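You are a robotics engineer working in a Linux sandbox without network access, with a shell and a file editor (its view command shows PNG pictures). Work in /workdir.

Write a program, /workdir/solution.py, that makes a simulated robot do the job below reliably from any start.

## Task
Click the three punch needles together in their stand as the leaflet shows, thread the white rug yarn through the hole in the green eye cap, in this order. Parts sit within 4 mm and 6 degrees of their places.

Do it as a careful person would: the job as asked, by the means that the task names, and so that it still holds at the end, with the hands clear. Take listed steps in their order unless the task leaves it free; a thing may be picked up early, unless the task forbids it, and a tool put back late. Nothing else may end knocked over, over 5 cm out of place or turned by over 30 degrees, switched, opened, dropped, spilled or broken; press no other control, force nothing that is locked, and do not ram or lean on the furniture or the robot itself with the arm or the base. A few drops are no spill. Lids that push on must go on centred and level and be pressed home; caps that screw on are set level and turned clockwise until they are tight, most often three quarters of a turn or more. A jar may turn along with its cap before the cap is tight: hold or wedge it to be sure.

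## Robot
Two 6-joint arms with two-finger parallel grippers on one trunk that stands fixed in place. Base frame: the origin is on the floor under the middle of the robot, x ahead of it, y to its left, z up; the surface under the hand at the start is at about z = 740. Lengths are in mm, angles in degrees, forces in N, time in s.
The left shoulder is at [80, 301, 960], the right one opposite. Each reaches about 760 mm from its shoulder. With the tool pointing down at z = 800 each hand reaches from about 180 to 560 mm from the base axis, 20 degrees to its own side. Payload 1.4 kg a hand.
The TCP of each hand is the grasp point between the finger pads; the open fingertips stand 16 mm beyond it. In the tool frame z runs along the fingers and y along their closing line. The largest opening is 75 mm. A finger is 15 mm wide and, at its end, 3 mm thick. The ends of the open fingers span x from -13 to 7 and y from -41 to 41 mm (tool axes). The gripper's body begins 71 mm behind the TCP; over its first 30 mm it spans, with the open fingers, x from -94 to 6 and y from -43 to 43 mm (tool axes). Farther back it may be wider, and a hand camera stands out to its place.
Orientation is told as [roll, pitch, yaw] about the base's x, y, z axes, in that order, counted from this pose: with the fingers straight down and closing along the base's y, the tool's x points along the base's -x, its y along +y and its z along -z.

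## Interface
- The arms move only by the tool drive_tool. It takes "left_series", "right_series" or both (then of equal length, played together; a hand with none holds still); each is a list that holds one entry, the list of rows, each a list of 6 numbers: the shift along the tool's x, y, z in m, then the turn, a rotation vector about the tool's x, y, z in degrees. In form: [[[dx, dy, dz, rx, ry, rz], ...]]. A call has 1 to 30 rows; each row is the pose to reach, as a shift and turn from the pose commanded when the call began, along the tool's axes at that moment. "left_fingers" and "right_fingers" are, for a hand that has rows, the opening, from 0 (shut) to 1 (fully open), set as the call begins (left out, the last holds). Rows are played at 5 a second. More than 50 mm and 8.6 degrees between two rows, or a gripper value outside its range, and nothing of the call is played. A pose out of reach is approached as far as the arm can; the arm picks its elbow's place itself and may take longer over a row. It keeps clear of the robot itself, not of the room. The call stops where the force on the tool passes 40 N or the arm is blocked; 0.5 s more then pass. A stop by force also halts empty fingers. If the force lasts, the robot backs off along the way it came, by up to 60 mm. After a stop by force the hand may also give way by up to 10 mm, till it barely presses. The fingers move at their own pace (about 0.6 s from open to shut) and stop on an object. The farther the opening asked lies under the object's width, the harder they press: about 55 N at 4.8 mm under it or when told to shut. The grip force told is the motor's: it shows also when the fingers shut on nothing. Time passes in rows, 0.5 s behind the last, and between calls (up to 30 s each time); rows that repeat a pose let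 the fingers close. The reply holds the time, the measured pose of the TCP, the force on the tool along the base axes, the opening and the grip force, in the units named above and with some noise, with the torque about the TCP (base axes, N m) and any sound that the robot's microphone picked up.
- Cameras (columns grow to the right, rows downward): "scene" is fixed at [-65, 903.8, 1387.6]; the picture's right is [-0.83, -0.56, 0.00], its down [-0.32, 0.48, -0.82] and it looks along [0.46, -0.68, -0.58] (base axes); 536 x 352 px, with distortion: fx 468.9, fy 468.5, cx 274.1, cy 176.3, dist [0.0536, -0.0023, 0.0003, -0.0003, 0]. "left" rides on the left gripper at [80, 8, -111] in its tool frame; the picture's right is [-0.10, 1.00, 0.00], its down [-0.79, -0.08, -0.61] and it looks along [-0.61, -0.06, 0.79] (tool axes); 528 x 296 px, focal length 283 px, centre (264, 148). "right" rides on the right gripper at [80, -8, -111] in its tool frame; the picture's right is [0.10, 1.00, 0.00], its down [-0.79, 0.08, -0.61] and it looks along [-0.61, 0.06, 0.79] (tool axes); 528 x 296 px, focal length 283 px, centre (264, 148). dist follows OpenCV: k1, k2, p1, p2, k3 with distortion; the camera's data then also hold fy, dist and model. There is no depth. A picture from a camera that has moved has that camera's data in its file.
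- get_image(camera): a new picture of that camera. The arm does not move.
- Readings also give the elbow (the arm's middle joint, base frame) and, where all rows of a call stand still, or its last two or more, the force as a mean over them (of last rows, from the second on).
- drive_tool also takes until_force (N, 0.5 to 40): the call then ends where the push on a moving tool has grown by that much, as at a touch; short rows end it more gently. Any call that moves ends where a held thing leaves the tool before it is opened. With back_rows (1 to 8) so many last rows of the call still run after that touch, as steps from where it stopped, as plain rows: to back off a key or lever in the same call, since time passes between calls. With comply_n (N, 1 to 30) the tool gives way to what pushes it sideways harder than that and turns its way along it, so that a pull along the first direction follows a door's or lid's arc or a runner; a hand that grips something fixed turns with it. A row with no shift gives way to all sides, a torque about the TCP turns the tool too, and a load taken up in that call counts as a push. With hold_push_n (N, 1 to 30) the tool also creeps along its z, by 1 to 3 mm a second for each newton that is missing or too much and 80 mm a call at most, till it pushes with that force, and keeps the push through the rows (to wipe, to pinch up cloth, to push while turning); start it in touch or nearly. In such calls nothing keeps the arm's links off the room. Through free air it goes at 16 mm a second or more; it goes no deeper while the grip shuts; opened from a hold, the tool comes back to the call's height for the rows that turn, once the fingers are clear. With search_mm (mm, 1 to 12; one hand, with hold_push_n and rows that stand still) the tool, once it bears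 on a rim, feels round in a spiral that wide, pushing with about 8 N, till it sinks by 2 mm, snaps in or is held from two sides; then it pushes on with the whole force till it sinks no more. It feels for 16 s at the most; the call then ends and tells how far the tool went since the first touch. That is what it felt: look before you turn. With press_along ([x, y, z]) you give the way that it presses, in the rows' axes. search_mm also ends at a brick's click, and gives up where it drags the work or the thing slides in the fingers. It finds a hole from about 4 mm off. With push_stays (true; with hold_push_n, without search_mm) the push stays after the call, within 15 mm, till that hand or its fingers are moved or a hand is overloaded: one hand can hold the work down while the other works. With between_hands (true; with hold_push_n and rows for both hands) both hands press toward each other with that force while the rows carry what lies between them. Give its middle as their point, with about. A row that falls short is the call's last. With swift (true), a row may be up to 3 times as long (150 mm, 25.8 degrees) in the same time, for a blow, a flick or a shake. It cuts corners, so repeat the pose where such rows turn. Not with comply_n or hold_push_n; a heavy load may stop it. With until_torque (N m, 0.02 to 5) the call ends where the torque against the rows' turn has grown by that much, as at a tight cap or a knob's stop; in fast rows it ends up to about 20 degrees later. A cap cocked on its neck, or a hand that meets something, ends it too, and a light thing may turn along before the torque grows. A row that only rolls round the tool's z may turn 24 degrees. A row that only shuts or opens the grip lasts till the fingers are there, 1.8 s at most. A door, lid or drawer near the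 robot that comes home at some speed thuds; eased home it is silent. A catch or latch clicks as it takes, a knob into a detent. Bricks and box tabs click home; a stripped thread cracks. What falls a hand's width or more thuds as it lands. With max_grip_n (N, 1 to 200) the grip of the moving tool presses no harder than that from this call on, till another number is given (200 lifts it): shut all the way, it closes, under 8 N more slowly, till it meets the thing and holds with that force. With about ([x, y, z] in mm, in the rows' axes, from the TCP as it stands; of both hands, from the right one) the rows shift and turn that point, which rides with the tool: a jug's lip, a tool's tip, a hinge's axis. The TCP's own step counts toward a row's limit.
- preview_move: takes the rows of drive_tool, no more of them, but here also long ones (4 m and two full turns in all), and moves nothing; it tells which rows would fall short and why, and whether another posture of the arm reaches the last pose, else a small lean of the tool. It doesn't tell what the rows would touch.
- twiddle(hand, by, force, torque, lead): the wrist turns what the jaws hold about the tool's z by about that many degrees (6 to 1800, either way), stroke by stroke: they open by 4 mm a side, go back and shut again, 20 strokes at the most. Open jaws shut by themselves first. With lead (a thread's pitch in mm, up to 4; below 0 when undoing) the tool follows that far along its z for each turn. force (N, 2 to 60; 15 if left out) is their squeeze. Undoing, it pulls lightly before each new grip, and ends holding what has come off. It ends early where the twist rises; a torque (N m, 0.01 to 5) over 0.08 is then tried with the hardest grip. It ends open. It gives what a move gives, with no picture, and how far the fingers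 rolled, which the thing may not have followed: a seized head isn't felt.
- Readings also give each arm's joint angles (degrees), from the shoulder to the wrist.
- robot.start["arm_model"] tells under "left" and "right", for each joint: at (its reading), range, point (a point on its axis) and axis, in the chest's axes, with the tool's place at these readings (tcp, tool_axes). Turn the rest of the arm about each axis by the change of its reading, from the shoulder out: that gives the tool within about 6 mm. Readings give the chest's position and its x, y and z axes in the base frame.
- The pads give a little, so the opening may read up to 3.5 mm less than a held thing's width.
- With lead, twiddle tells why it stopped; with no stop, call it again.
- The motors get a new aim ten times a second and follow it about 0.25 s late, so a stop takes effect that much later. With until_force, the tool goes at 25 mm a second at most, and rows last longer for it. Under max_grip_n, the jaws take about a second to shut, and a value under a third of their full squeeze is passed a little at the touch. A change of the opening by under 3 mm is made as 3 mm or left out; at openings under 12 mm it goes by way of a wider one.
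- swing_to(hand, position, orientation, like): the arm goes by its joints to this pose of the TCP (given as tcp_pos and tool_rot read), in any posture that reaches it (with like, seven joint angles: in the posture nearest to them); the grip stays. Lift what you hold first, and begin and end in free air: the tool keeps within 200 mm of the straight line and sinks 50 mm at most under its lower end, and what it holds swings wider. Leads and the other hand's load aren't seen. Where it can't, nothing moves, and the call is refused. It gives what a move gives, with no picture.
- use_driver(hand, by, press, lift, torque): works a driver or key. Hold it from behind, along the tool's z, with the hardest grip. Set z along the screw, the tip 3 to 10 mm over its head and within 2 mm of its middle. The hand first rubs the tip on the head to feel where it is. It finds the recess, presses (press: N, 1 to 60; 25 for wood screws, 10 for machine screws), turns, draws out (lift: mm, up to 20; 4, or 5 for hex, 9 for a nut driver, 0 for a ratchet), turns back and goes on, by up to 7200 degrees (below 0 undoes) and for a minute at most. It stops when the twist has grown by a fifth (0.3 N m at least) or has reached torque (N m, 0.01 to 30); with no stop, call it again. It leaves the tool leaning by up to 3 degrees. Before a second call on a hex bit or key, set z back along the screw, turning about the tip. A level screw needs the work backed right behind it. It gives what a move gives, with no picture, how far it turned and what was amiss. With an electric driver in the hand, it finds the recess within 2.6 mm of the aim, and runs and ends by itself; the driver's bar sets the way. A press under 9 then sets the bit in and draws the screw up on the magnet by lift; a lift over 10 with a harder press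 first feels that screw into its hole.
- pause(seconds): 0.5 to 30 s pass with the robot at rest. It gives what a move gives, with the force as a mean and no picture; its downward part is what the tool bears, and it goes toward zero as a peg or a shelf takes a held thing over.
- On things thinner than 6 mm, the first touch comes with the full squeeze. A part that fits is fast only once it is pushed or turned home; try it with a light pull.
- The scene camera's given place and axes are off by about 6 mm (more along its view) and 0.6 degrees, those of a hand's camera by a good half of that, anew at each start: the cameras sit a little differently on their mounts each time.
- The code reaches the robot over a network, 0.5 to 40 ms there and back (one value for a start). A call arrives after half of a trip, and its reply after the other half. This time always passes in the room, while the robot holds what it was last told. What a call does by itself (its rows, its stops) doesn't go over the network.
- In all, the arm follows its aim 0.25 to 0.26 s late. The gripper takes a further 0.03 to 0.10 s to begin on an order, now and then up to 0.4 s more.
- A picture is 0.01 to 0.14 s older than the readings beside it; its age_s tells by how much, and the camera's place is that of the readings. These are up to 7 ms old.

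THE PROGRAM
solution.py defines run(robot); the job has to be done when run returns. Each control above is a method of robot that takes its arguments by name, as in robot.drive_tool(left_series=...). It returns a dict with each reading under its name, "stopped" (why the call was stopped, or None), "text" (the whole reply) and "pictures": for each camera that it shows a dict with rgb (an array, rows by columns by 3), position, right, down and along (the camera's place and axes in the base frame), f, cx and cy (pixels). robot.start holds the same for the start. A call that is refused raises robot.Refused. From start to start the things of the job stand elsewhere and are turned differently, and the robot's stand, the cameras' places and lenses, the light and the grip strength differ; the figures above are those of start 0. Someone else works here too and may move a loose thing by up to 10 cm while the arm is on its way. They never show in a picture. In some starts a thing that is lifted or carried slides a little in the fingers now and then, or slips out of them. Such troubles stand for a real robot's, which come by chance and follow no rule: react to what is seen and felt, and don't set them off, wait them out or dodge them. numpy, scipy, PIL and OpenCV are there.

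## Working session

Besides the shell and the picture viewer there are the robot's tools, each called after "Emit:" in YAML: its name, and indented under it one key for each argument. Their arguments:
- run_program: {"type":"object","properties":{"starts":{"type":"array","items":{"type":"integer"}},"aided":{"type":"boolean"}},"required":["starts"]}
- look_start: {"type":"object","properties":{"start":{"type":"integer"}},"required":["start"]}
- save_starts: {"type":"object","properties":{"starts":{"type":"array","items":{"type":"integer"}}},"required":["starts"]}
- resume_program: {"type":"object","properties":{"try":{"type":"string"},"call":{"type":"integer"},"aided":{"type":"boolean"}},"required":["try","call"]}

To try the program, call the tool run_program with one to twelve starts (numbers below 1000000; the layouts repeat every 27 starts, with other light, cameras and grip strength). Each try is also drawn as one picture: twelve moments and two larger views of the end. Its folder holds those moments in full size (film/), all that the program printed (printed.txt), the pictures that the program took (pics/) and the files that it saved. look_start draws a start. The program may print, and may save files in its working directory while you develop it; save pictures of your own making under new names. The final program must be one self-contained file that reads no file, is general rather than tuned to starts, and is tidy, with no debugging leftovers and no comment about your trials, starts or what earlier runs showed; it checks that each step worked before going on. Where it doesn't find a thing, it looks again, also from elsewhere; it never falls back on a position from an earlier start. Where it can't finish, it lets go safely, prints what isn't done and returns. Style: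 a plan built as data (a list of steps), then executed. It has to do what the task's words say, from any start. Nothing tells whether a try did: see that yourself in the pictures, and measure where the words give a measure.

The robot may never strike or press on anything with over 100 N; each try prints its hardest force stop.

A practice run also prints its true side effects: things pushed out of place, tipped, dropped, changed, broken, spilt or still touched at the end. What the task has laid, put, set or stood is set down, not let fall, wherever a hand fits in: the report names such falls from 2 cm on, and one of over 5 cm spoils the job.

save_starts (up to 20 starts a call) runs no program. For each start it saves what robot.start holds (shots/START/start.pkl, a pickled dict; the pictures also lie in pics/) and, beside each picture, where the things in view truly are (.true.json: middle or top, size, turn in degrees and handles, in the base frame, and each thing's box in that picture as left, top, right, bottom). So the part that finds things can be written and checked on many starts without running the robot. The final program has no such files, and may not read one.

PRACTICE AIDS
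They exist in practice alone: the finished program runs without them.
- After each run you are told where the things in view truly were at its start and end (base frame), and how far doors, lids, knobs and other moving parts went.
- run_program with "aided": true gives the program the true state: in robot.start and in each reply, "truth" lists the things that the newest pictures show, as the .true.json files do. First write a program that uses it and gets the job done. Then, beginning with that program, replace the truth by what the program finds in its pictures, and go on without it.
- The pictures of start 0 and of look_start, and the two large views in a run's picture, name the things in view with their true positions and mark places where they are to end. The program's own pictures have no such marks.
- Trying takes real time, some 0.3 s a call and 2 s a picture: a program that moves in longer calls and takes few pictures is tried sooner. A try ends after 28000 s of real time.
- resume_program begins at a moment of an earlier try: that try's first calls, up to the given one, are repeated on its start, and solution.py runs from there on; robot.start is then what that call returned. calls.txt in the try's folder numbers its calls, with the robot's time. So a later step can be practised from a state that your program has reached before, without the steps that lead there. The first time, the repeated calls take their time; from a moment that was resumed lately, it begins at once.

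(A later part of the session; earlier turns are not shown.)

Emit:
run_program:
  starts: [1,8,10,11,14,15,17,20,21,23,16,26]
  aided: true

```text
start 1: the program ran to its end; ended at 2428 s after 1262 calls; force stops 0; side effects: none; picture: runs/035_start1/film.png
truly, at the start (base frame, mm): needle stand middle [450.0, 218.0, 763.0], turned -7.0 degrees; red needle point middle [506.0, 464.0, 748.0], turned 131.0 degrees; blue needle point middle [653.0, 502.0, 748.0], turned 6.0 degrees; green needle point middle [425.0, 331.0, 748.0], turned 66.0 degrees; red needle handle middle [442.0, -5.0, 753.0], turned -88.0 degrees; red eye cap middle [371.0, 445.0, 753.0], turned -154.0 degrees; blue needle handle middle [707.0, 165.0, 753.0], turned 87.0 degrees; blue eye cap middle [675.0, 244.0, 753.0], turned -30.0 degrees; green needle handle middle [431.0, 66.0, 753.0], turned -24.0 degrees; green eye cap middle [417.0, 433.0, 753.0], turned 177.0 degrees; white rug yarn middle [657.0, -64.0, 742.0]; handle rest middle [531.0, 0.0, 750.0], turned -90.0 degrees
truly, at the end (base frame, mm): needle stand middle [450.0, 218.0, 763.0], turned -7.0 degrees; red needle point middle [377.0, 235.0, 784.0], turned 175.0 degrees; blue needle point middle [451.0, 226.0, 782.0], turned -84.0 degrees; green needle point middle [526.0, 216.0, 781.0], turned 22.0 degrees; red needle handle middle [377.0, 235.0, 845.0], turned 154.0 degrees; red eye cap middle [371.0, 445.0, 753.0], turned -154.0 degrees; blue needle handle middle [451.0, 226.0, 846.0], turned -129.0 degrees; blue eye cap middle [675.0, 244.0, 753.0], turned -30.0 degrees; green needle handle middle [526.0, 216.0, 845.0], turned 108.0 degrees; green eye cap middle [417.0, 433.0, 753.0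], turned 177.0 degrees; white rug yarn middle [657.0, -64.0, 742.0]
END calls 1262 t 2428 cpu 112 fails 9 left 16 ['put the blue handle in its place']

start 8: the program ran to its end; ended at 3205 s after 1770 calls; force stops 0; side effects: none; picture: runs/035_start8/film.png
truly, at the start (base frame, mm): needle stand middle [342.0, 175.0, 763.0], turned 76.0 degrees; red needle point middle [695.0, 449.0, 748.0], turned -86.0 degrees; blue needle point middle [565.0, 529.0, 748.0], turned 50.0 degrees; green needle point middle [459.0, 296.0, 748.0], turned -35.0 degrees; red needle handle middle [695.0, 63.0, 753.0], turned 80.0 degrees; red eye cap middle [353.0, 449.0, 753.0], turned -96.0 degrees; blue needle handle middle [585.0, 171.0, 753.0], turned 5.0 degrees; blue eye cap middle [486.0, 466.0, 753.0], turned 155.0 degrees; green needle handle middle [507.0, 90.0, 753.0], turned -55.0 degrees; green eye cap middle [411.0, 433.0, 753.0], turned -110.0 degrees; white rug yarn middle [612.0, -120.0, 742.0]; handle rest middle [481.0, -50.0, 750.0], turned -90.0 degrees; point block middle [588.0, 399.0, 760.0], turned -88.0 degrees
truly, at the end (base frame, mm): needle stand middle [342.0, 175.0, 763.0], turned 76.0 degrees; blue needle point middle [334.0, 177.0, 782.0], turned -138.0 degrees; green needle point middle [352.0, 250.0, 781.0], turned 54.0 degrees; red needle handle middle [316.0, 104.0, 845.0], turned 12.0 degrees; red eye cap middle [316.0, 104.0, 896.0], turned 76.0 degrees; blue needle handle middle [334.0, 177.0, 845.0], turned -128.0 degrees; blue eye cap middle [334.0, 177.0, 896.0], turned 77.0 degrees; green needle handle middle [352.0, 250.0, 845.0], turned 141.0 degrees; green eye cap middle [352.0, 250.0, 896.0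], turned -105.0 degrees; white rug yarn middle [482.0, 222.0, 744.0]
END calls 1770 t 3205 cpu 225 fails 12 left 5 ['take the end of the yarn']

start 10: the program ran to its end; ended at 683 s after 329 calls; force stops 0; side effects: none; picture: runs/035_start10/film.png
truly, at the start (base frame, mm): needle stand middle [422.0, 63.0, 763.0], turned 162.0 degrees; blue needle point middle [546.0, 327.0, 748.0], turned 105.0 degrees; green needle point middle [499.0, 294.0, 748.0], turned 149.0 degrees; red needle handle middle [619.0, -101.0, 753.0], turned -128.0 degrees; red eye cap middle [682.0, 302.0, 753.0], turned 70.0 degrees; blue needle handle middle [467.0, -214.0, 753.0], turned -112.0 degrees; blue eye cap middle [397.0, 391.0, 753.0], turned 172.0 degrees; green needle handle middle [443.0, -306.0, 753.0], turned 144.0 degrees; green eye cap middle [568.0, -75.0, 753.0], turned 128.0 degrees; white rug yarn middle [590.0, -313.0, 746.0]; handle rest middle [531.0, -200.0, 750.0], turned -90.0 degrees; point block middle [553.0, 240.0, 760.0], turned -86.0 degrees; rug wool skein middle [620.0, -369.0, 776.0], turned -167.0 degrees
truly, at the end (base frame, mm): needle stand middle [422.0, 63.0, 763.0], turned 162.0 degrees; red needle point middle [491.0, 32.0, 784.0], turned 54.0 degrees; blue needle point middle [546.0, 327.0, 748.0], turned 105.0 degrees; green needle point middle [348.0, 78.0, 781.0], turned 112.0 degrees; red needle handle middle [619.0, -101.0, 753.0], turned -128.0 degrees; red eye cap middle [682.0, 302.0, 753.0], turned 70.0 degrees; blue needle handle middle [467.0, -214.0, 753.0], turned -112.0 degrees; blue eye cap middle [397.0, 391.0, 753.0], turned 172.0 degrees; green needle handle middle [443.0, -306.0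, 753.0], turned 144.0 degrees; green eye cap middle [568.0, -75.0, 753.0], turned 128.0 degrees; white rug yarn middle [590.0, -313.0, 746.0]
END calls 329 t 683 cpu 64 fails 7 left 26 ['put the blue point in its place']

start 11: the program ran to its end; ended at 1688 s after 815 calls; force stops 0; side effects: none; picture: runs/035_start11/film.png
truly, at the start (base frame, mm): needle stand middle [446.0, 130.0, 763.0], turned -90.0 degrees; red needle point middle [622.0, 71.0, 748.0], turned 173.0 degrees; blue needle point middle [537.0, 379.0, 748.0], turned -3.0 degrees; green needle point middle [312.0, 505.0, 748.0], turned -90.0 degrees; red needle handle middle [407.0, -173.0, 759.0], turned -104.0 degrees; red eye cap middle [470.0, 482.0, 753.0], turned -72.0 degrees; blue needle handle middle [305.0, 37.0, 753.0], turned -131.0 degrees; blue eye cap middle [538.0, 261.0, 753.0], turned -29.0 degrees; green needle handle middle [341.0, 208.0, 753.0], turned 30.0 degrees; green eye cap middle [356.0, 400.0, 753.0], turned 96.0 degrees; white rug yarn middle [516.0, -210.0, 742.0]; handle rest middle [433.0, -98.0, 750.0], turned -79.0 degrees; point block middle [481.0, 355.0, 760.0], turned -90.0 degrees; rug wool skein middle [610.0, -241.0, 775.0], turned -91.0 degrees; needle leaflet middle [735.0, 135.0, 873.0], turned -97.0 degrees
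truly, at the end (base frame, mm): needle stand middle [446.0, 130.0, 763.0], turned -90.0 degrees; red needle point middle [454.0, 205.0, 784.0], turned -127.0 degrees; blue needle point middle [454.0, 130.0, 782.0], turned 51.0 degrees; green needle point middle [454.0, 53.0, 810.0], turned -100.0 degrees; red needle handle middle [407.0, -173.0, 759.0], turned -104.0 degrees; red eye cap middle [470.0, 482.0, 753.0], turned -72.0 degrees; blue needle handle middle [305.0, 37.0, 753.0], turned -131.0 degrees; blue eye cap middle [538.0, 261.0, 753.0], turned -29.0 degrees; green needle handle middle [341.0, 208.0, 753.0], turned 30.0 degrees; green eye cap middle [349.0, 398.0, 753.0], turned 98.0 degrees; white rug yarn middle [516.0, -210.0, 742.0]; point block middle [481.0, 355.0, 760.0], turned -90.0 degrees
END calls 815 t 1688 cpu 68 fails 6 left 26 ['put the green point in its place']

start 14: the program ran to its end; ended at 515 s after 261 calls; force stops 0; side effects: none; picture: runs/035_start14/film.png
truly, at the start (base frame, mm): needle stand middle [517.0, 127.0, 763.0], turned 1.0 degrees; red needle point middle [686.0, 212.0, 748.0], turned -144.0 degrees; blue needle point middle [450.0, 301.0, 748.0], turned 145.0 degrees; green needle point middle [721.0, 421.0, 748.0], turned 136.0 degrees; red needle handle middle [397.0, 50.0, 753.0], turned 65.0 degrees; red eye cap middle [605.0, 25.0, 753.0], turned -16.0 degrees; blue needle handle middle [424.0, -255.0, 753.0], turned 21.0 degrees; blue eye cap middle [424.0, 234.0, 753.0], turned -21.0 degrees; green needle handle middle [412.0, -199.0, 753.0], turned -145.0 degrees; green eye cap middle [504.0, 549.0, 753.0], turned 44.0 degrees; white rug yarn middle [667.0, -137.0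, 756.0]; handle rest middle [495.0, -133.0, 750.0], turned -98.0 degrees; point block middle [581.0, 355.0, 760.0], turned -90.0 degrees
truly, at the end (base frame, mm): needle stand middle [517.0, 127.0, 763.0], turned 1.0 degrees; red needle point middle [442.0, 135.0, 784.0], turned -164.0 degrees; blue needle point middle [517.0, 135.0, 782.0], turned 76.0 degrees; green needle point middle [721.0, 421.0, 748.0], turned 136.0 degrees; red needle handle middle [397.0, 50.0, 753.0], turned 65.0 degrees; red eye cap middle [605.0, 25.0, 753.0], turned -16.0 degrees; blue needle handle middle [424.0, -255.0, 753.0], turned 21.0 degrees; blue eye cap middle [424.0, 234.0, 753.0], turned -21.0 degrees; green needle handle middle [412.0, -199.0, 753.0], turned -145.0 degrees; green eye cap middle [504.0, 549.0, 753.0], turned 44.0 degrees; white rug yarn middle [667.0, -137.0, 756.0]
END calls 261 t 515 cpu 54 fails 6 left 26 ['put the green point in its place']

start 15: the program ran to its end; ended at 2102 s after 1249 calls; force stops 1, the hardest at 40 N; side effects: none; picture: runs/035_start15/film.png
truly, at the start (base frame, mm): needle stand middle [546.0, 180.0, 763.0], turned -90.0 degrees; red needle point middle [628.0, 142.0, 748.0], turned -71.0 degrees; blue needle point middle [429.0, 278.0, 748.0], turned 29.0 degrees; green needle point middle [489.0, 380.0, 748.0], turned 50.0 degrees; red needle handle middle [406.0, 74.0, 753.0], turned -179.0 degrees; red eye cap middle [516.0, 464.0, 753.0], turned -171.0 degrees; blue needle handle middle [665.0, 316.0, 753.0], turned 37.0 degrees; blue eye cap middle [442.0, 315.0, 753.0], turned 172.0 degrees; green needle handle middle [633.0, 77.0, 753.0], turned -150.0 degrees; green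 eye cap middle [426.0, 130.0, 753.0], turned 170.0 degrees; white rug yarn middle [692.0, -179.0, 742.0]; handle rest middle [531.0, -50.0, 750.0], turned -90.0 degrees; point block middle [581.0, 405.0, 760.0], turned -90.0 degrees
truly, at the end (base frame, mm): needle stand middle [546.0, 180.0, 763.0], turned -90.0 degrees; red needle point middle [554.0, 255.0, 784.0], turned -14.0 degrees; blue needle point middle [554.0, 180.0, 782.0], turned -172.0 degrees; green needle point middle [554.0, 105.0, 781.0], turned 63.0 degrees; red needle handle middle [554.0, 255.0, 845.0], turned 90.0 degrees; red eye cap middle [554.0, 255.0, 896.0], turned 90.0 degrees; blue needle handle middle [554.0, 180.0, 845.0], turned 155.0 degrees; blue eye cap middle [554.0, 180.0, 896.0], turned 91.0 degrees; green needle handle middle [554.0, 105.0, 845.0], turned -158.0 degrees; green eye cap middle [554.0, 105.0, 896.0], turned 89.0 degrees; white rug yarn middle [562.0, 30.0, 802.0]
END calls 1249 t 2102 cpu 157 fails 3 left 0 []

start 17: the program ran to its end; ended at 1747 s after 954 calls; force stops 0; side effects: none; picture: runs/035_start17/film.png
truly, at the start (base frame, mm): needle stand middle [496.0, 130.0, 763.0], turned -90.0 degrees; red needle point middle [369.0, 186.0, 748.0], turned 17.0 degrees; blue needle point middle [382.0, 289.0, 748.0], turned -19.0 degrees; green needle point middle [457.0, 485.0, 748.0], turned 36.0 degrees; red needle handle middle [607.0, 122.0, 753.0], turned -102.0 degrees; red eye cap middle [616.0, 252.0, 753.0], turned -177.0 degrees; blue needle handle middle [391.0, -137.0, 753.0], turned -116.0 degrees; blue eye cap middle [574.0, 213.0, 753.0], turned 98.0 degrees; green needle handle middle [604.0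, -10.0, 753.0], turned 14.0 degrees; green eye cap middle [430.0, 421.0, 753.0], turned -131.0 degrees; white rug yarn middle [573.0, -184.0, 742.0]; handle rest middle [481.0, -100.0, 750.0], turned -90.0 degrees; point block middle [531.0, 355.0, 760.0], turned -90.0 degrees; rug wool skein middle [659.0, -185.0, 775.0], turned -104.0 degrees
truly, at the end (base frame, mm): needle stand middle [496.0, 130.0, 763.0], turned -90.0 degrees; red needle point middle [505.0, 205.0, 784.0], turned -160.0 degrees; blue needle point middle [504.0, 130.0, 782.0], turned -26.0 degrees; green needle point middle [504.0, 55.0, 781.0], turned 59.0 degrees; red needle handle middle [505.0, 205.0, 845.0], turned 144.0 degrees; red eye cap middle [505.0, 205.0, 896.0], turned -90.0 degrees; blue needle handle middle [504.0, 130.0, 845.0], turned 10.0 degrees; blue eye cap middle [504.0, 130.0, 896.0], turned 37.0 degrees; green needle handle middle [504.0, 55.0, 845.0], turned 153.0 degrees; green eye cap middle [504.0, 55.0, 896.0], turned 92.0 degrees; white rug yarn middle [556.0, -17.0, 787.0]; point block middle [531.0, 355.0, 760.0], turned -90.0 degrees
END calls 954 t 1747 cpu 131 fails 3 left 0 []

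start 20: the program crashed; ended at 2461 s after 1488 calls; force stops 0; side effects: rug yarn is still touched; picture: runs/035_start20/film.png
truly, at the start (base frame, mm): needle stand middle [398.0, 307.0, 763.0], turned 17.0 degrees; red needle point middle [497.0, 487.0, 765.0], turned -90.0 degrees; blue needle point middle [571.0, 163.0, 748.0], turned 156.0 degrees; green needle point middle [392.0, 567.0, 748.0], turned -107.0 degrees; red needle handle middle [502.0, 118.0, 758.0], turned 10.0 degrees; red eye cap middle [613.0, 435.0, 753.0], turned 131.0 degrees; blue needle handle middle [401.0, -64.0, 753.0], turned -56.0 degrees; blue eye cap middle [416.0, 500.0, 753.0], turned -141.0 degrees; green needle handle middle [408.0, 69.0, 759.0], turned 121.0 degrees; green eye cap middle [681.0, 152.0, 753.0], turned 117.0 degrees; white rug yarn middle [588.0, -42.0, 744.0]; handle rest middle [474.0, 23.0, 750.0], turned -92.0 degrees; rug wool skein middle [623.0, -24.0, 777.0], turned -141.0 degrees; point block middle [531.0, 505.0, 760.0], turned -90.0 degrees
truly, at the end (base frame, mm): needle stand middle [398.0, 307.0, 763.0], turned 17.0 degrees; red needle point middle [324.0, 293.0, 784.0], turned -110.0 degrees; blue needle point middle [396.0, 315.0, 782.0], turned 47.0 degrees; green needle point middle [467.0, 336.0, 781.0], turned 8.0 degrees; red needle handle middle [324.0, 293.0, 845.0], turned 10.0 degrees; red eye cap middle [324.0, 293.0, 896.0], turned -161.0 degrees; blue needle handle middle [396.0, 315.0, 845.0], turned 105.0 degrees; blue eye cap middle [396.0, 315.0, 896.0], turned -164.0 degrees; green needle handle middle [467.0, 336.0, 845.0], turned -133.0 degrees; green eye cap middle [467.0, 336.0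, 896.0], turned -163.0 degrees; white rug yarn middle [517.0, 131.0, 753.0]; handle rest middle [474.0, 23.0, 750.0], turned -92.0 degrees; rug wool skein middle [621.0, -20.0, 776.0], turned -141.0 degrees; point block middle [531.0, 505.0, 760.0], turned -90.0 degrees
Traceback (most recent call last):
  File "solution.py", line 3124, in run
    msg=f'END calls {robot.n} t {robot.last["time"]:.0f} cpu {time.process_time()-t:.0f} fails {sum(s.failures for s in PLANNED[0])} left {len(left)} {left[:1]}';log(msg);builtins.print(msg)
                                 ~~~~~~~~~~^^^^^^^^
KeyError: 'time'

start 21: the program ran to its end; ended at 1788 s after 1065 calls; force stops 0; side effects: none; picture: runs/035_start21/film.png
truly, at the start (base frame, mm): needle stand middle [506.0, 77.0, 763.0], turned -87.0 degrees; red needle point middle [566.0, 406.0, 748.0], turned 2.0 degrees; blue needle point middle [474.0, 267.0, 748.0], turned -11.0 degrees; green needle point middle [451.0, 224.0, 748.0], turned -87.0 degrees; red needle handle middle [432.0, 0.0, 753.0], turned 146.0 degrees; red eye cap middle [371.0, 255.0, 753.0], turned -127.0 degrees; blue needle handle middle [370.0, -189.0, 759.0], turned -157.0 degrees; blue eye cap middle [335.0, -6.0, 753.0], turned -101.0 degrees; green needle handle middle [372.0, -272.0, 753.0], turned 140.0 degrees; green eye cap middle [607.0, -1.0, 753.0], turned 158.0 degrees; white rug yarn middle [568.0, -219.0, 742.0]; handle rest middle [414.0, -151.0, 750.0], turned -88.0 degrees; point block middle [531.0, 305.0, 760.0], turned -90.0 degrees
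truly, at the end (base frame, mm): needle stand middle [506.0, 77.0, 763.0], turned -87.0 degrees; red needle point middle [511.0, 152.0, 784.0], turned 164.0 degrees; blue needle point middle [515.0, 77.0, 782.0], turned 128.0 degrees; red needle handle middle [511.0, 152.0, 845.0], turned 132.0 degrees; red eye cap middle [511.0, 152.0, 896.0], turned -87.0 degrees; blue needle handle middle [515.0, 77.0, 845.0], turned 80.0 degrees; blue eye cap middle [515.0, 77.0, 896.0], turned -86.0 degrees; green needle handle middle [518.0, 2.0, 845.0], turned 164.0 degrees; green eye cap middle [519.0, 2.0, 896.0], turned 99.0 degrees; white rug yarn middle [556.0, -62.0, 783.0]
END calls 1065 t 1788 cpu 124 fails 2 left 0 []

start 23: the program ran to its end; ended at 1792 s after 1049 calls; force stops 0; side effects: none; picture: runs/035_start23/film.png
truly, at the start (base frame, mm): needle stand middle [461.0, 169.0, 763.0], turned -179.0 degrees; red needle point middle [707.0, 236.0, 748.0], turned -49.0 degrees; blue needle point middle [433.0, 384.0, 748.0], turned -106.0 degrees; green needle point middle [559.0, 271.0, 748.0], turned -9.0 degrees; red needle handle middle [410.0, 26.0, 759.0], turned 161.0 degrees; red eye cap middle [517.0, 484.0, 753.0], turned -145.0 degrees; blue needle handle middle [639.0, 307.0, 753.0], turned 80.0 degrees; blue eye cap middle [649.0, 604.0, 753.0], turned 5.0 degrees; green needle handle middle [420.0, 306.0, 753.0], turned 177.0 degrees; green eye cap middle [637.0, 97.0, 753.0], turned -104.0 degrees; white rug yarn middle [622.0, -133.0, 743.0]; handle rest middle [462.0, 5.0, 750.0], turned -122.0 degrees; point block middle [581.0, 455.0, 760.0], turned -90.0 degrees; rug wool skein middle [648.0, -60.0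, 777.0], turned -24.0 degrees
truly, at the end (base frame, mm): needle stand middle [461.0, 169.0, 763.0], turned -179.0 degrees; red needle point middle [537.0, 161.0, 784.0], turned -2.0 degrees; blue needle point middle [461.0, 161.0, 782.0], turned 46.0 degrees; green needle point middle [386.0, 160.0, 781.0], turned 154.0 degrees; red needle handle middle [537.0, 161.0, 845.0], turned 118.0 degrees; red eye cap middle [537.0, 161.0, 896.0], turned -179.0 degrees; blue needle handle middle [461.0, 161.0, 845.0], turned -113.0 degrees; blue eye cap middle [461.0, 161.0, 896.0], turned 3.0 degrees; green needle handle middle [386.0, 160.0, 845.0], turned 47.0 degrees; green eye cap middle [386.0, 160.0, 896.0], turned 180.0 degrees; white rug yarn middle [494.0, 82.0, 794.0]
END calls 1049 t 1792 cpu 103 fails 2 left 1 ['lay the blue cap handy']

start 16: the program crashed; ended at 2921 s after 1676 calls; force stops 0; side effects: rug yarn is still touched; picture: runs/035_start16/film.png
truly, at the start (base frame, mm): needle stand middle [494.0, 86.0, 763.0], turned -84.0 degrees; red needle point middle [350.0, 238.0, 748.0], turned 110.0 degrees; blue needle point middle [452.0, 345.0, 748.0], turned -146.0 degrees; green needle point middle [448.0, 241.0, 748.0], turned 134.0 degrees; red needle handle middle [452.0, -236.0, 759.0], turned 177.0 degrees; red eye cap middle [655.0, 38.0, 753.0], turned 109.0 degrees; blue needle handle middle [451.0, -122.0, 759.0], turned 156.0 degrees; blue eye cap middle [417.0, 415.0, 753.0], turned 31.0 degrees; green needle handle middle [368.0, 153.0, 753.0], turned 127.0 degrees; green eye cap middle [712.0, 451.0, 753.0], turned -7.0 degrees; white rug yarn middle [579.0, -307.0, 755.0]; point block middle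 [531.0, 305.0, 760.0], turned -90.0 degrees; handle rest middle [501.0, -158.0, 750.0], turned -96.0 degrees
truly, at the end (base frame, mm): needle stand middle [494.0, 86.0, 763.0], turned -84.0 degrees; red needle point middle [495.0, 162.0, 784.0], turned -104.0 degrees; green needle point middle [436.0, 83.0, 755.0], turned 10.0 degrees; red needle handle middle [495.0, 162.0, 845.0], turned -137.0 degrees; red eye cap middle [495.0, 162.0, 896.0], turned 102.0 degrees; blue needle handle middle [502.0, 87.0, 845.0], turned -116.0 degrees; blue eye cap middle [502.0, 87.0, 896.0], turned -64.0 degrees; green needle handle middle [427.0, 147.0, 754.0], turned -172.0 degrees; green eye cap middle [419.0, 197.0, 752.0], turned 15.0 degrees; white rug yarn middle [434.0, 15.0, 778.0]; rug wool skein middle [512.0, 19.0, 823.0], turned -34.0 degrees; handle rest middle [499.0, -161.0, 750.0], turned -96.0 degrees; point block middle [532.0, 305.0, 760.0], turned -90.0 degrees; needle leaflet middle [835.0, 75.0, 873.0], turned -101.0 degrees
Traceback (most recent call last):
  File "solution.py", line 3124, in run
    msg=f'END calls {robot.n} t {robot.last["time"]:.0f} cpu {time.process_time()-t:.0f} fails {sum(s.failures for s in PLANNED[0])} left {len(left)} {left[:1]}';log(msg);builtins.print(msg)
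                                 ~~~~~~~~~~^^^^^^^^
KeyError: 'time'

start 26: the program ran to its end; ended at 3740 s after 2024 calls; force stops 1, the hardest at 40 N; side effects: none; picture: runs/035_start26/film.png
truly, at the start (base frame, mm): needle stand middle [373.0, 335.0, 763.0], turned 83.0 degrees; red needle point middle [576.0, 456.0, 748.0], turned -105.0 degrees; blue needle point middle [329.0, 559.0, 748.0], turned 39.0 degrees; green needle point middle [289.0, 546.0, 748.0], turned 75.0 degrees; red needle handle middle [384.0, 17.0, 753.0], turned 28.0 degrees; red eye cap middle [478.0, 337.0, 753.0], turned 45.0 degrees; blue needle handle middle [299.0, 187.0, 753.0], turned 175.0 degrees; blue eye cap middle [388.0, 506.0, 753.0], turned 92.0 degrees; green needle handle middle [549.0, 170.0, 753.0], turned -78.0 degrees; green eye cap middle [503.0, 255.0, 753.0], turned -55.0 degrees; white rug yarn middle [649.0, 24.0, 742.0]; handle rest middle [495.0, 49.0, 750.0], turned -94.0 degrees; point block middle [498.0, 481.0, 760.0], turned -108.0 degrees
truly, at the end (base frame, mm): needle stand middle [334.0, 330.0, 763.0], turned 75.0 degrees; red needle point middle [307.0, 259.0, 784.0], turned 0.0 degrees; blue needle point middle [326.0, 331.0, 783.0], turned 56.0 degrees; green needle point middle [346.0, 404.0, 781.0], turned -58.0 degrees; red needle handle middle [307.0, 259.0, 845.0], turned -87.0 degrees; red eye cap middle [307.0, 259.0, 896.0], turned 136.0 degrees; blue needle handle middle [326.0, 327.0, 845.0], turned 67.0 degrees; blue eye cap middle [326.0, 324.0, 896.0], turned 39.0 degrees; green needle handle middle [346.0, 404.0, 845.0], turned 8.0 degrees; green eye cap middle [339.0, 346.0, 799.0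], turned -90.0 degrees; white rug yarn middle [334.0, 283.0, 783.0]; rug wool skein middle [425.0, 354.0, 801.0], turned 24.0 degrees; point block middle [498.0, 481.0, 760.0], turned -108.0 degrees
END calls 2024 t 3740 cpu 217 fails 10 left 5 ['take the end of the yarn']
```

```bash
cd /workdir/runs && for s in 1 8 10 11 14 15 16 17 20 21 23 26; do echo "== $s"; grep -n "PRINT\|Traceback\|Error" 035_start$s/log.txt | cut -c1-150; done
```

```text
== 1
30:PRINT Could not look the table over: the right arm stopped short
186:PRINT Could not put the blue point in its place: no hand can both take and seat the blue point
382:PRINT Could not put the blue handle in its place: something is in the way of the right hand
414:PRINT Could not put the blue handle in its place: the right arm stopped short
439:PRINT Could not put the red handle in its place: the red handle does not sit in the fingers as it did
565:PRINT Could not put the blue handle in its place: the blue handle is not to be found
623:PRINT Could not put the blue handle in its place: the blue handle is not to be found
681:PRINT Could not put the blue handle in its place: the blue handle is not to be found
739:PRINT Could not put the blue handle in its place: the blue handle is not to be found
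== 8
82:PRINT Could not put the blue point in its place: the left arm cannot reach there
268:PRINT Could not put the green handle in its place: the fingers did not shut on the green handle
581:PRINT Could not draw the yarn through the green eye: the right arm stopped short
583:PRINT While clearing the right hand: no free way for the right arm
601:PRINT Could not draw the yarn through the green eye: the yarn has come out of the eye
621:PRINT Could not take the end of the yarn: the left arm stopped short
650:PRINT Could not take the end of the yarn: the end of the yarn cannot be taken
744:PRINT Could not take the end of the yarn: the end of the yarn cannot be taken
794:PRINT Could not push the yarn into the green eye: the yarn has slipped in the fingers
928:PRINT Could not take the end of the yarn: the end of the yarn cannot be taken
966:PRINT Could not take the end of the yarn: the left arm stopped short
1014:PRINT Could not push the yarn into the green eye: the yarn has slipped in the fingers
1057:PRINT Could not take the end of the yarn: something is in the way of the left hand
== 10
66:PRINT Could not put the red point in its place: the right arm cannot reach there
130:PRINT Could not put the blue point in its place: no hand can get at the blue point
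140:PRINT Could not put the blue point in its place: no hand can get at the blue point
202:PRINT Could not put the blue point in its place: no hand can get at the blue point
212:PRINT Could not put the blue point in its place: no hand can get at the blue point
222:PRINT Could not put the blue point in its place: no hand can get at the blue point
232:PRINT Could not put the blue point in its place: no hand can get at the blue point
== 11
164:PRINT Could not put the green point in its place: the green point is not where it should be
224:PRINT Could not put the green point in its place: the green point is not to be found
282:PRINT Could not put the green point in its place: the green point is not to be found
340:PRINT Could not put the green point in its place: the green point is not to be found
398:PRINT Could not put the green point in its place: the green point is not to be found
456:PRINT Could not put the green point in its place: the green point is not to be found
== 14
40:PRINT Could not put the green point in its place: no hand can get at the green point
50:PRINT Could not put the green point in its place: no hand can get at the green point
154:PRINT Could not put the green point in its place: no hand can get at the green point
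164:PRINT Could not put the green point in its place: no hand can get at the green point
174:PRINT Could not put the green point in its place: no hand can get at the green point
184:PRINT Could not put the green point in its place: no hand can get at the green point
== 15
49:PRINT Could not put the blue point in its place: the fingers did not shut on the blue point
621:PRINT Could not take the end of the yarn: the end of the yarn cannot be taken
644:PRINT Could not take the end of the yarn: the right arm stopped short
== 16
501:PRINT Could not push the yarn into the green eye: no free way for the left arm
543:PRINT Could not push the yarn into the green eye: no free way for the left arm
620:PRINT Could not draw the yarn through the green eye: the yarn has come out of the eye
664:PRINT Could not push the yarn into the green eye: the yarn has slipped in the fingers
770:PRINT Could not take the end of the yarn: the end of the yarn cannot be taken
858:PRINT Could not push the yarn into the green eye: the yarn has slipped in the fingers
906:PRINT Could not push the yarn into the green eye: the yarn has slipped in the fingers
932:PRINT Could not push the yarn into the green eye: the yarn has slipped in the fingers
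== 17
480:PRINT Could not push the yarn into the green eye: the yarn has slipped in the fingers
511:PRINT Could not push the yarn into the green eye: the yarn has slipped in the fingers
542:PRINT Could not push the yarn into the green eye: the yarn has slipped in the fingers
== 20
117:PRINT Could not put the blue point in its place: the blue point does not go on
181:PRINT Could not put the red point in its place: the left arm stopped short
265:PRINT Could not put the green handle in its place: the green handle is not where it should be
298:PRINT Could not put the green handle in its place: the green handle does not sit in the fingers as it did
631:PRINT Could not push the yarn into the green eye: the right arm stopped short
750:PRINT Could not push the yarn into the green eye: the yarn has slipped in the fingers
782:PRINT Could not push the yarn into the green eye: the yarn has slipped in the fingers
827:PRINT Could not push the yarn into the green eye: the yarn has slipped in the fingers
858:PRINT Could not push the yarn into the green eye: the yarn has slipped in the fingers
889:PRINT Could not push the yarn into the green eye: the yarn has slipped in the fingers
== 21
495:PRINT Could not push the yarn into the green eye: the yarn has slipped in the fingers
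526:PRINT Could not take the end of the yarn: the end of the yarn cannot be taken
== 23
229:PRINT Could not lay the blue cap handy: the blue cap is not to be found
287:PRINT Could not lay the blue cap handy: the blue cap is not to be found
== 26
533:PRINT Could not take the end of the yarn: the end of the yarn cannot be taken
590:PRINT Could not push the yarn into the green eye: the yarn has slipped in the fingers
690:PRINT Could not push the yarn into the green eye: the yarn has slipped in the fingers
731:PRINT Could not push the yarn into the green eye: the yarn has slipped in the fingers
764:PRINT Could not push the yarn into the green eye: the yarn has slipped in the fingers
935:PRINT Could not take the end of the yarn: the end of the yarn is not to be found
997:PRINT Could not take the end of the yarn: the end of the yarn is not to be found
1006:PRINT Could not take the end of the yarn: the left arm stopped short
1070:PRINT Could not take the end of the yarn: the end of the yarn is not to be found
1126:PRINT Could not take the end of the yarn: the end of the yarn is not to be found
```

```bash
cd /workdir/runs && f(){ grep -v "^ *fingers\|checkpoint\| look [0-9]" 035_start$1/log.txt | awk '/>take_yarn/{p=1} p' | cut -c1-130 | head -$2; }; echo == 17; f 17 95; echo == 21; f 21 60
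```

```text
== 17
>take_yarn [call 676]
   feed left 0.92 ('out', 70)
   feed right 0.95 ('out', 72)
  >find_yarn [call 676]
   yarn end [ 464. -298.  742.] dir -109 len 676
  >pinch_yarn [call 680]
     trace 33 36mm [[-0.0, 0.2, 0.0], [16.0, 4.6, -5.0], [32.0, 4.5, -13.8]]
>feed_yarn [call 704]
   trace 34 37mm [[-0.0, 0.7, -0.0], [17.0, 5.3, -7.0], [33.0, 6.5, -14.0]]
   feed right 0.75 ('out', 47)
   trace 1 0mm [[0.0, 0.0, 0.0], [0.0, 0.0, 0.0], [0.0, 0.0, 0.0]]
  TROUBLE the yarn has slipped in the fingers
PRINT Could not push the yarn into the green eye: the yarn has slipped in the fingers
>recover [call 713]
  >lay_yarn [call 716]
     feed left 0.93 ('out', 81)
     feed right 0.91 ('out', 72)
>take_yarn [call 722]
   feed left 0.92 ('out', 73)
   feed right 0.77 ('out', 64)
  >find_yarn [call 722]
   yarn end [361. -54. 740.] dir 138 len 66
  >pinch_yarn [call 724]
     trace 39 42mm [[0.0, 0.0, -0.0], [19.0, 3.8, -5.0], [38.0, 4.2, -14.0]]
>feed_yarn [call 747]
   trace 39 42mm [[-0.0, 0.0, 0.0], [19.0, 3.8, -5.0], [38.0, 4.2, -14.0]]
   feed right 0.72 ('out', 49)
   trace 1 0mm [[0.0, 0.0, 0.0], [0.0, 0.0, 0.0], [0.0, 0.0, 0.0]]
  TROUBLE the yarn has slipped in the fingers
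PRINT Could not push the yarn into the green eye: the yarn has slipped in the fingers
>recover [call 756]
  >lay_yarn [call 759]
     feed left 0.91 ('out', 68)
     feed right 0.82 ('out', 88)
>take_yarn [call 765]
   feed left 0.92 ('out', 76)
   feed right 0.95 ('out', 73)
  >find_yarn [call 765]
   yarn end [ 406. -152.  740.] dir -73 len 195
  >pinch_yarn [call 767]
     trace 34 38mm [[0.0, 0.8, -0.0], [17.0, 6.8, -4.0], [33.0, 5.5, -13.8]]
>feed_yarn [call 791]
   trace 34 38mm [[0.0, 0.8, 0.0], [17.0, 7.3, -2.0], [33.0, 5.5, -12.8]]
   feed right 0.47 ('out', 42)
   trace 1 0mm [[0.0, 0.0, 0.0], [0.0, 0.0, 0.0], [0.0, 0.0, 0.0]]
  TROUBLE the yarn has slipped in the fingers
PRINT Could not push the yarn into the green eye: the yarn has slipped in the fingers
>recover [call 800]
  >lay_yarn [call 803]
     feed left 0.89 ('out', 68)
     feed right 0.9 ('out', 83)
>take_yarn [call 808]
   feed left 0.89 ('out', 78)
   feed right 0.93 ('out', 87)
  >find_yarn [call 808]
   yarn end [364.   1. 740.] dir 138 len 180
  >pinch_yarn [call 810]
     trace 35 39mm [[0.0, 0.7, 0.2], [17.0, 8.3, -4.0], [34.0, 9.5, -13.3]]
>feed_yarn [call 832]
   trace 35 40mm [[-0.0, 0.2, 0.0], [17.0, 8.6, -2.5], [34.0, 9.5, -13.3]]
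   feed left 0.39 ('out', 81)
   trace 29 31mm [[-0.0, 0.0, -0.2], [14.0, 8.0, -1.5], [28.0, 12.0, -1.5]]
  >beyond_eye [call 850]
     trace 23 23mm [[0.0, 0.0, -0.7], [11.0, 2.3, -1.5], [22.0, 1.5, -3.0]]
   beyond 23
>draw_yarn [call 856]
  >take_over right [call 856]
  >leave_yarn left [call 867]
  >leave_yarn right [call 872]
  >beyond_eye [call 876]
     trace 37 38mm [[-0.0, -0.2, 0.0], [18.0, -2.2, -1.1], [36.0, -4.0, -7.5]]
   beyond 38
  >take_over right [call 880]
  >leave_yarn right [call 893]
  >beyond_eye [call 897]
     trace 12 11mm [[-0.0, -0.0, -0.2], [6.0, -1.6, -0.5], [11.0, -2.5, -0.5]]
   beyond 11
  >beyond_eye [call 901]
     trace 20 19mm [[-0.0, -0.0, -0.7], [10.0, -1.3, -1.2], [19.0, -2.5, -0.0]]
   beyond 19
  >take_over right [call 905]
  >leave_yarn right [call 914]
  >beyond_eye [call 918]
     trace 40 51mm [[0.0, 0.7, -0.0], [20.0, 11.1, 6.7], [39.0, 2.5, 20.0]]
   beyond 51
>check_eye [call 922]
  >square_eye green cap [call 922]
    >eye_error green cap [call 922]
      >read_eye green cap [call 922]
      >read_eye green cap [call 926]
      >read_eye green cap [call 928]
     eye error 3.0
    >plan_press green cap [call 930]
     -> left p30 r30 s0.17
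    >close_on green cap left p30 r30 s0.17 w24 o44 d20 k0.0 [call 930]
== 21
>take_yarn [call 729]
   feed left 0.96 ('out', 83)
   feed right 0.69 ('out', 45)
  >find_yarn [call 729]
   yarn end [ 560. -369.  742.] dir -72 len 699
  >pinch_yarn [call 732]
     trace 32 37mm [[-0.0, 1.5, -0.0], [16.0, 11.3, -6.5], [31.0, 11.5, -14.0]]
>feed_yarn [call 758]
   trace 32 38mm [[0.0, 1.5, 0.0], [16.0, 11.6, -6.0], [31.0, 11.5, -14.0]]
   feed right 0.57 ('out', 47)
   trace 1 0mm [[0.0, 0.0, 0.0], [0.0, 0.0, 0.0], [0.0, 0.0, 0.0]]
  TROUBLE the yarn has slipped in the fingers
PRINT Could not push the yarn into the green eye: the yarn has slipped in the fingers
>recover [call 767]
  >lay_yarn [call 772]
     feed left 0.78 ('out', 77)
     feed right 0.72 ('out', 39)
>take_yarn [call 778]
   feed left 0.93 ('out', 82)
   feed right 0.97 ('out', 46)
  >find_yarn [call 778]
   yarn end [ 636. -101.  742.] dir 104 len 48
  TROUBLE the end of the yarn cannot be taken
PRINT Could not take the end of the yarn: the end of the yarn cannot be taken
>recover [call 826]
>take_yarn [call 828]
   feed left 0.88 ('out', 77)
   feed right 0.77 ('out', 43)
  >find_yarn [call 828]
   yarn end [ 554. -137.  742.] dir 98 len 68
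  >pinch_yarn [call 854]
     trace 1 0mm [[0.0, 0.0, 0.0], [0.0, 0.0, 0.0], [0.0, 0.0, 0.0]]
  >lay_yarn [call 877]
     feed left 0.89 ('out', 78)
     feed right 0.85 ('out', 88)
  >find_yarn [call 881]
   yarn end [ 500. -195.  742.] dir -131 len 715
  >pinch_yarn [call 898]
     trace 39 42mm [[-0.0, -0.0, -0.0], [19.0, -2.9, -8.5], [38.0, -8.5, -14.0]]
>feed_yarn [call 925]
   trace 39 42mm [[0.0, -0.0, -0.0], [19.0, -2.9, -8.5], [38.0, -8.8, -14.0]]
   feed right 0.41 ('out', 49)
   trace 36 37mm [[0.0, -0.8, -0.7], [18.0, 1.0, 2.0], [35.0, 1.0, 4.0]]
  >beyond_eye [call 945]
   beyond None
   feed right 0.63 ('in', 75)
   trace 36 37mm [[-0.0, 0.2, -0.0], [18.0, 2.3, -5.0], [35.0, 2.5, -8.0]]
  >beyond_eye [call 970]
     trace 54 58mm [[-0.0, -0.0, -0.0], [27.0, -2.0, 6.5], [53.0, -1.0, 5.0]]
   beyond 58
>draw_yarn [call 976]
  >take_over left [call 976]
  >leave_yarn right [call 986]
  >leave_yarn left [call 991]
  >beyond_eye [call 995]
   beyond None
  >beyond_eye [call 1000]
     trace 32 41mm [[0.0, 0.1, -0.7], [16.0, -6.0, 5.7], [31.0, -13.8, 20.0]]
   beyond 41
>check_eye [call 1004]
```

```bash
cd /workdir/runs/035_start17 && ls y*.png && python3 -c "
import cv2,glob,numpy as np
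fs=sorted(glob.glob('y*.png'))
ims=[cv2.imread(f) for f in fs]
for f,im in zip(fs,ims): cv2.putText(im,f[:4],(3,14),0,.5,(0,255,0),1)
ims=[cv2.resize(i,None,fx=.75,fy=.75,interpolation=cv2.INTER_AREA) for i in ims]
while len(ims)%7: ims.append(0*ims[0])
cv2.imwrite('/workdir/v/m.png',np.vstack([np.hstack(ims[i:i+7]) for i in range(0,len(ims),7)]))
"
```

```text
y188_trace.png
y189_trace.png
y193_trace.png
y197_trace.png
y198_trace.png
y202_trace.png
y206_trace.png
y207_trace.png
y211_trace.png
y215_trace.png
y216_trace.png
y220_trace.png
y222_trace.png
y226_trace.png
y230_trace.png
y232_trace.png
y236_trace.png
y246_trace.png
```

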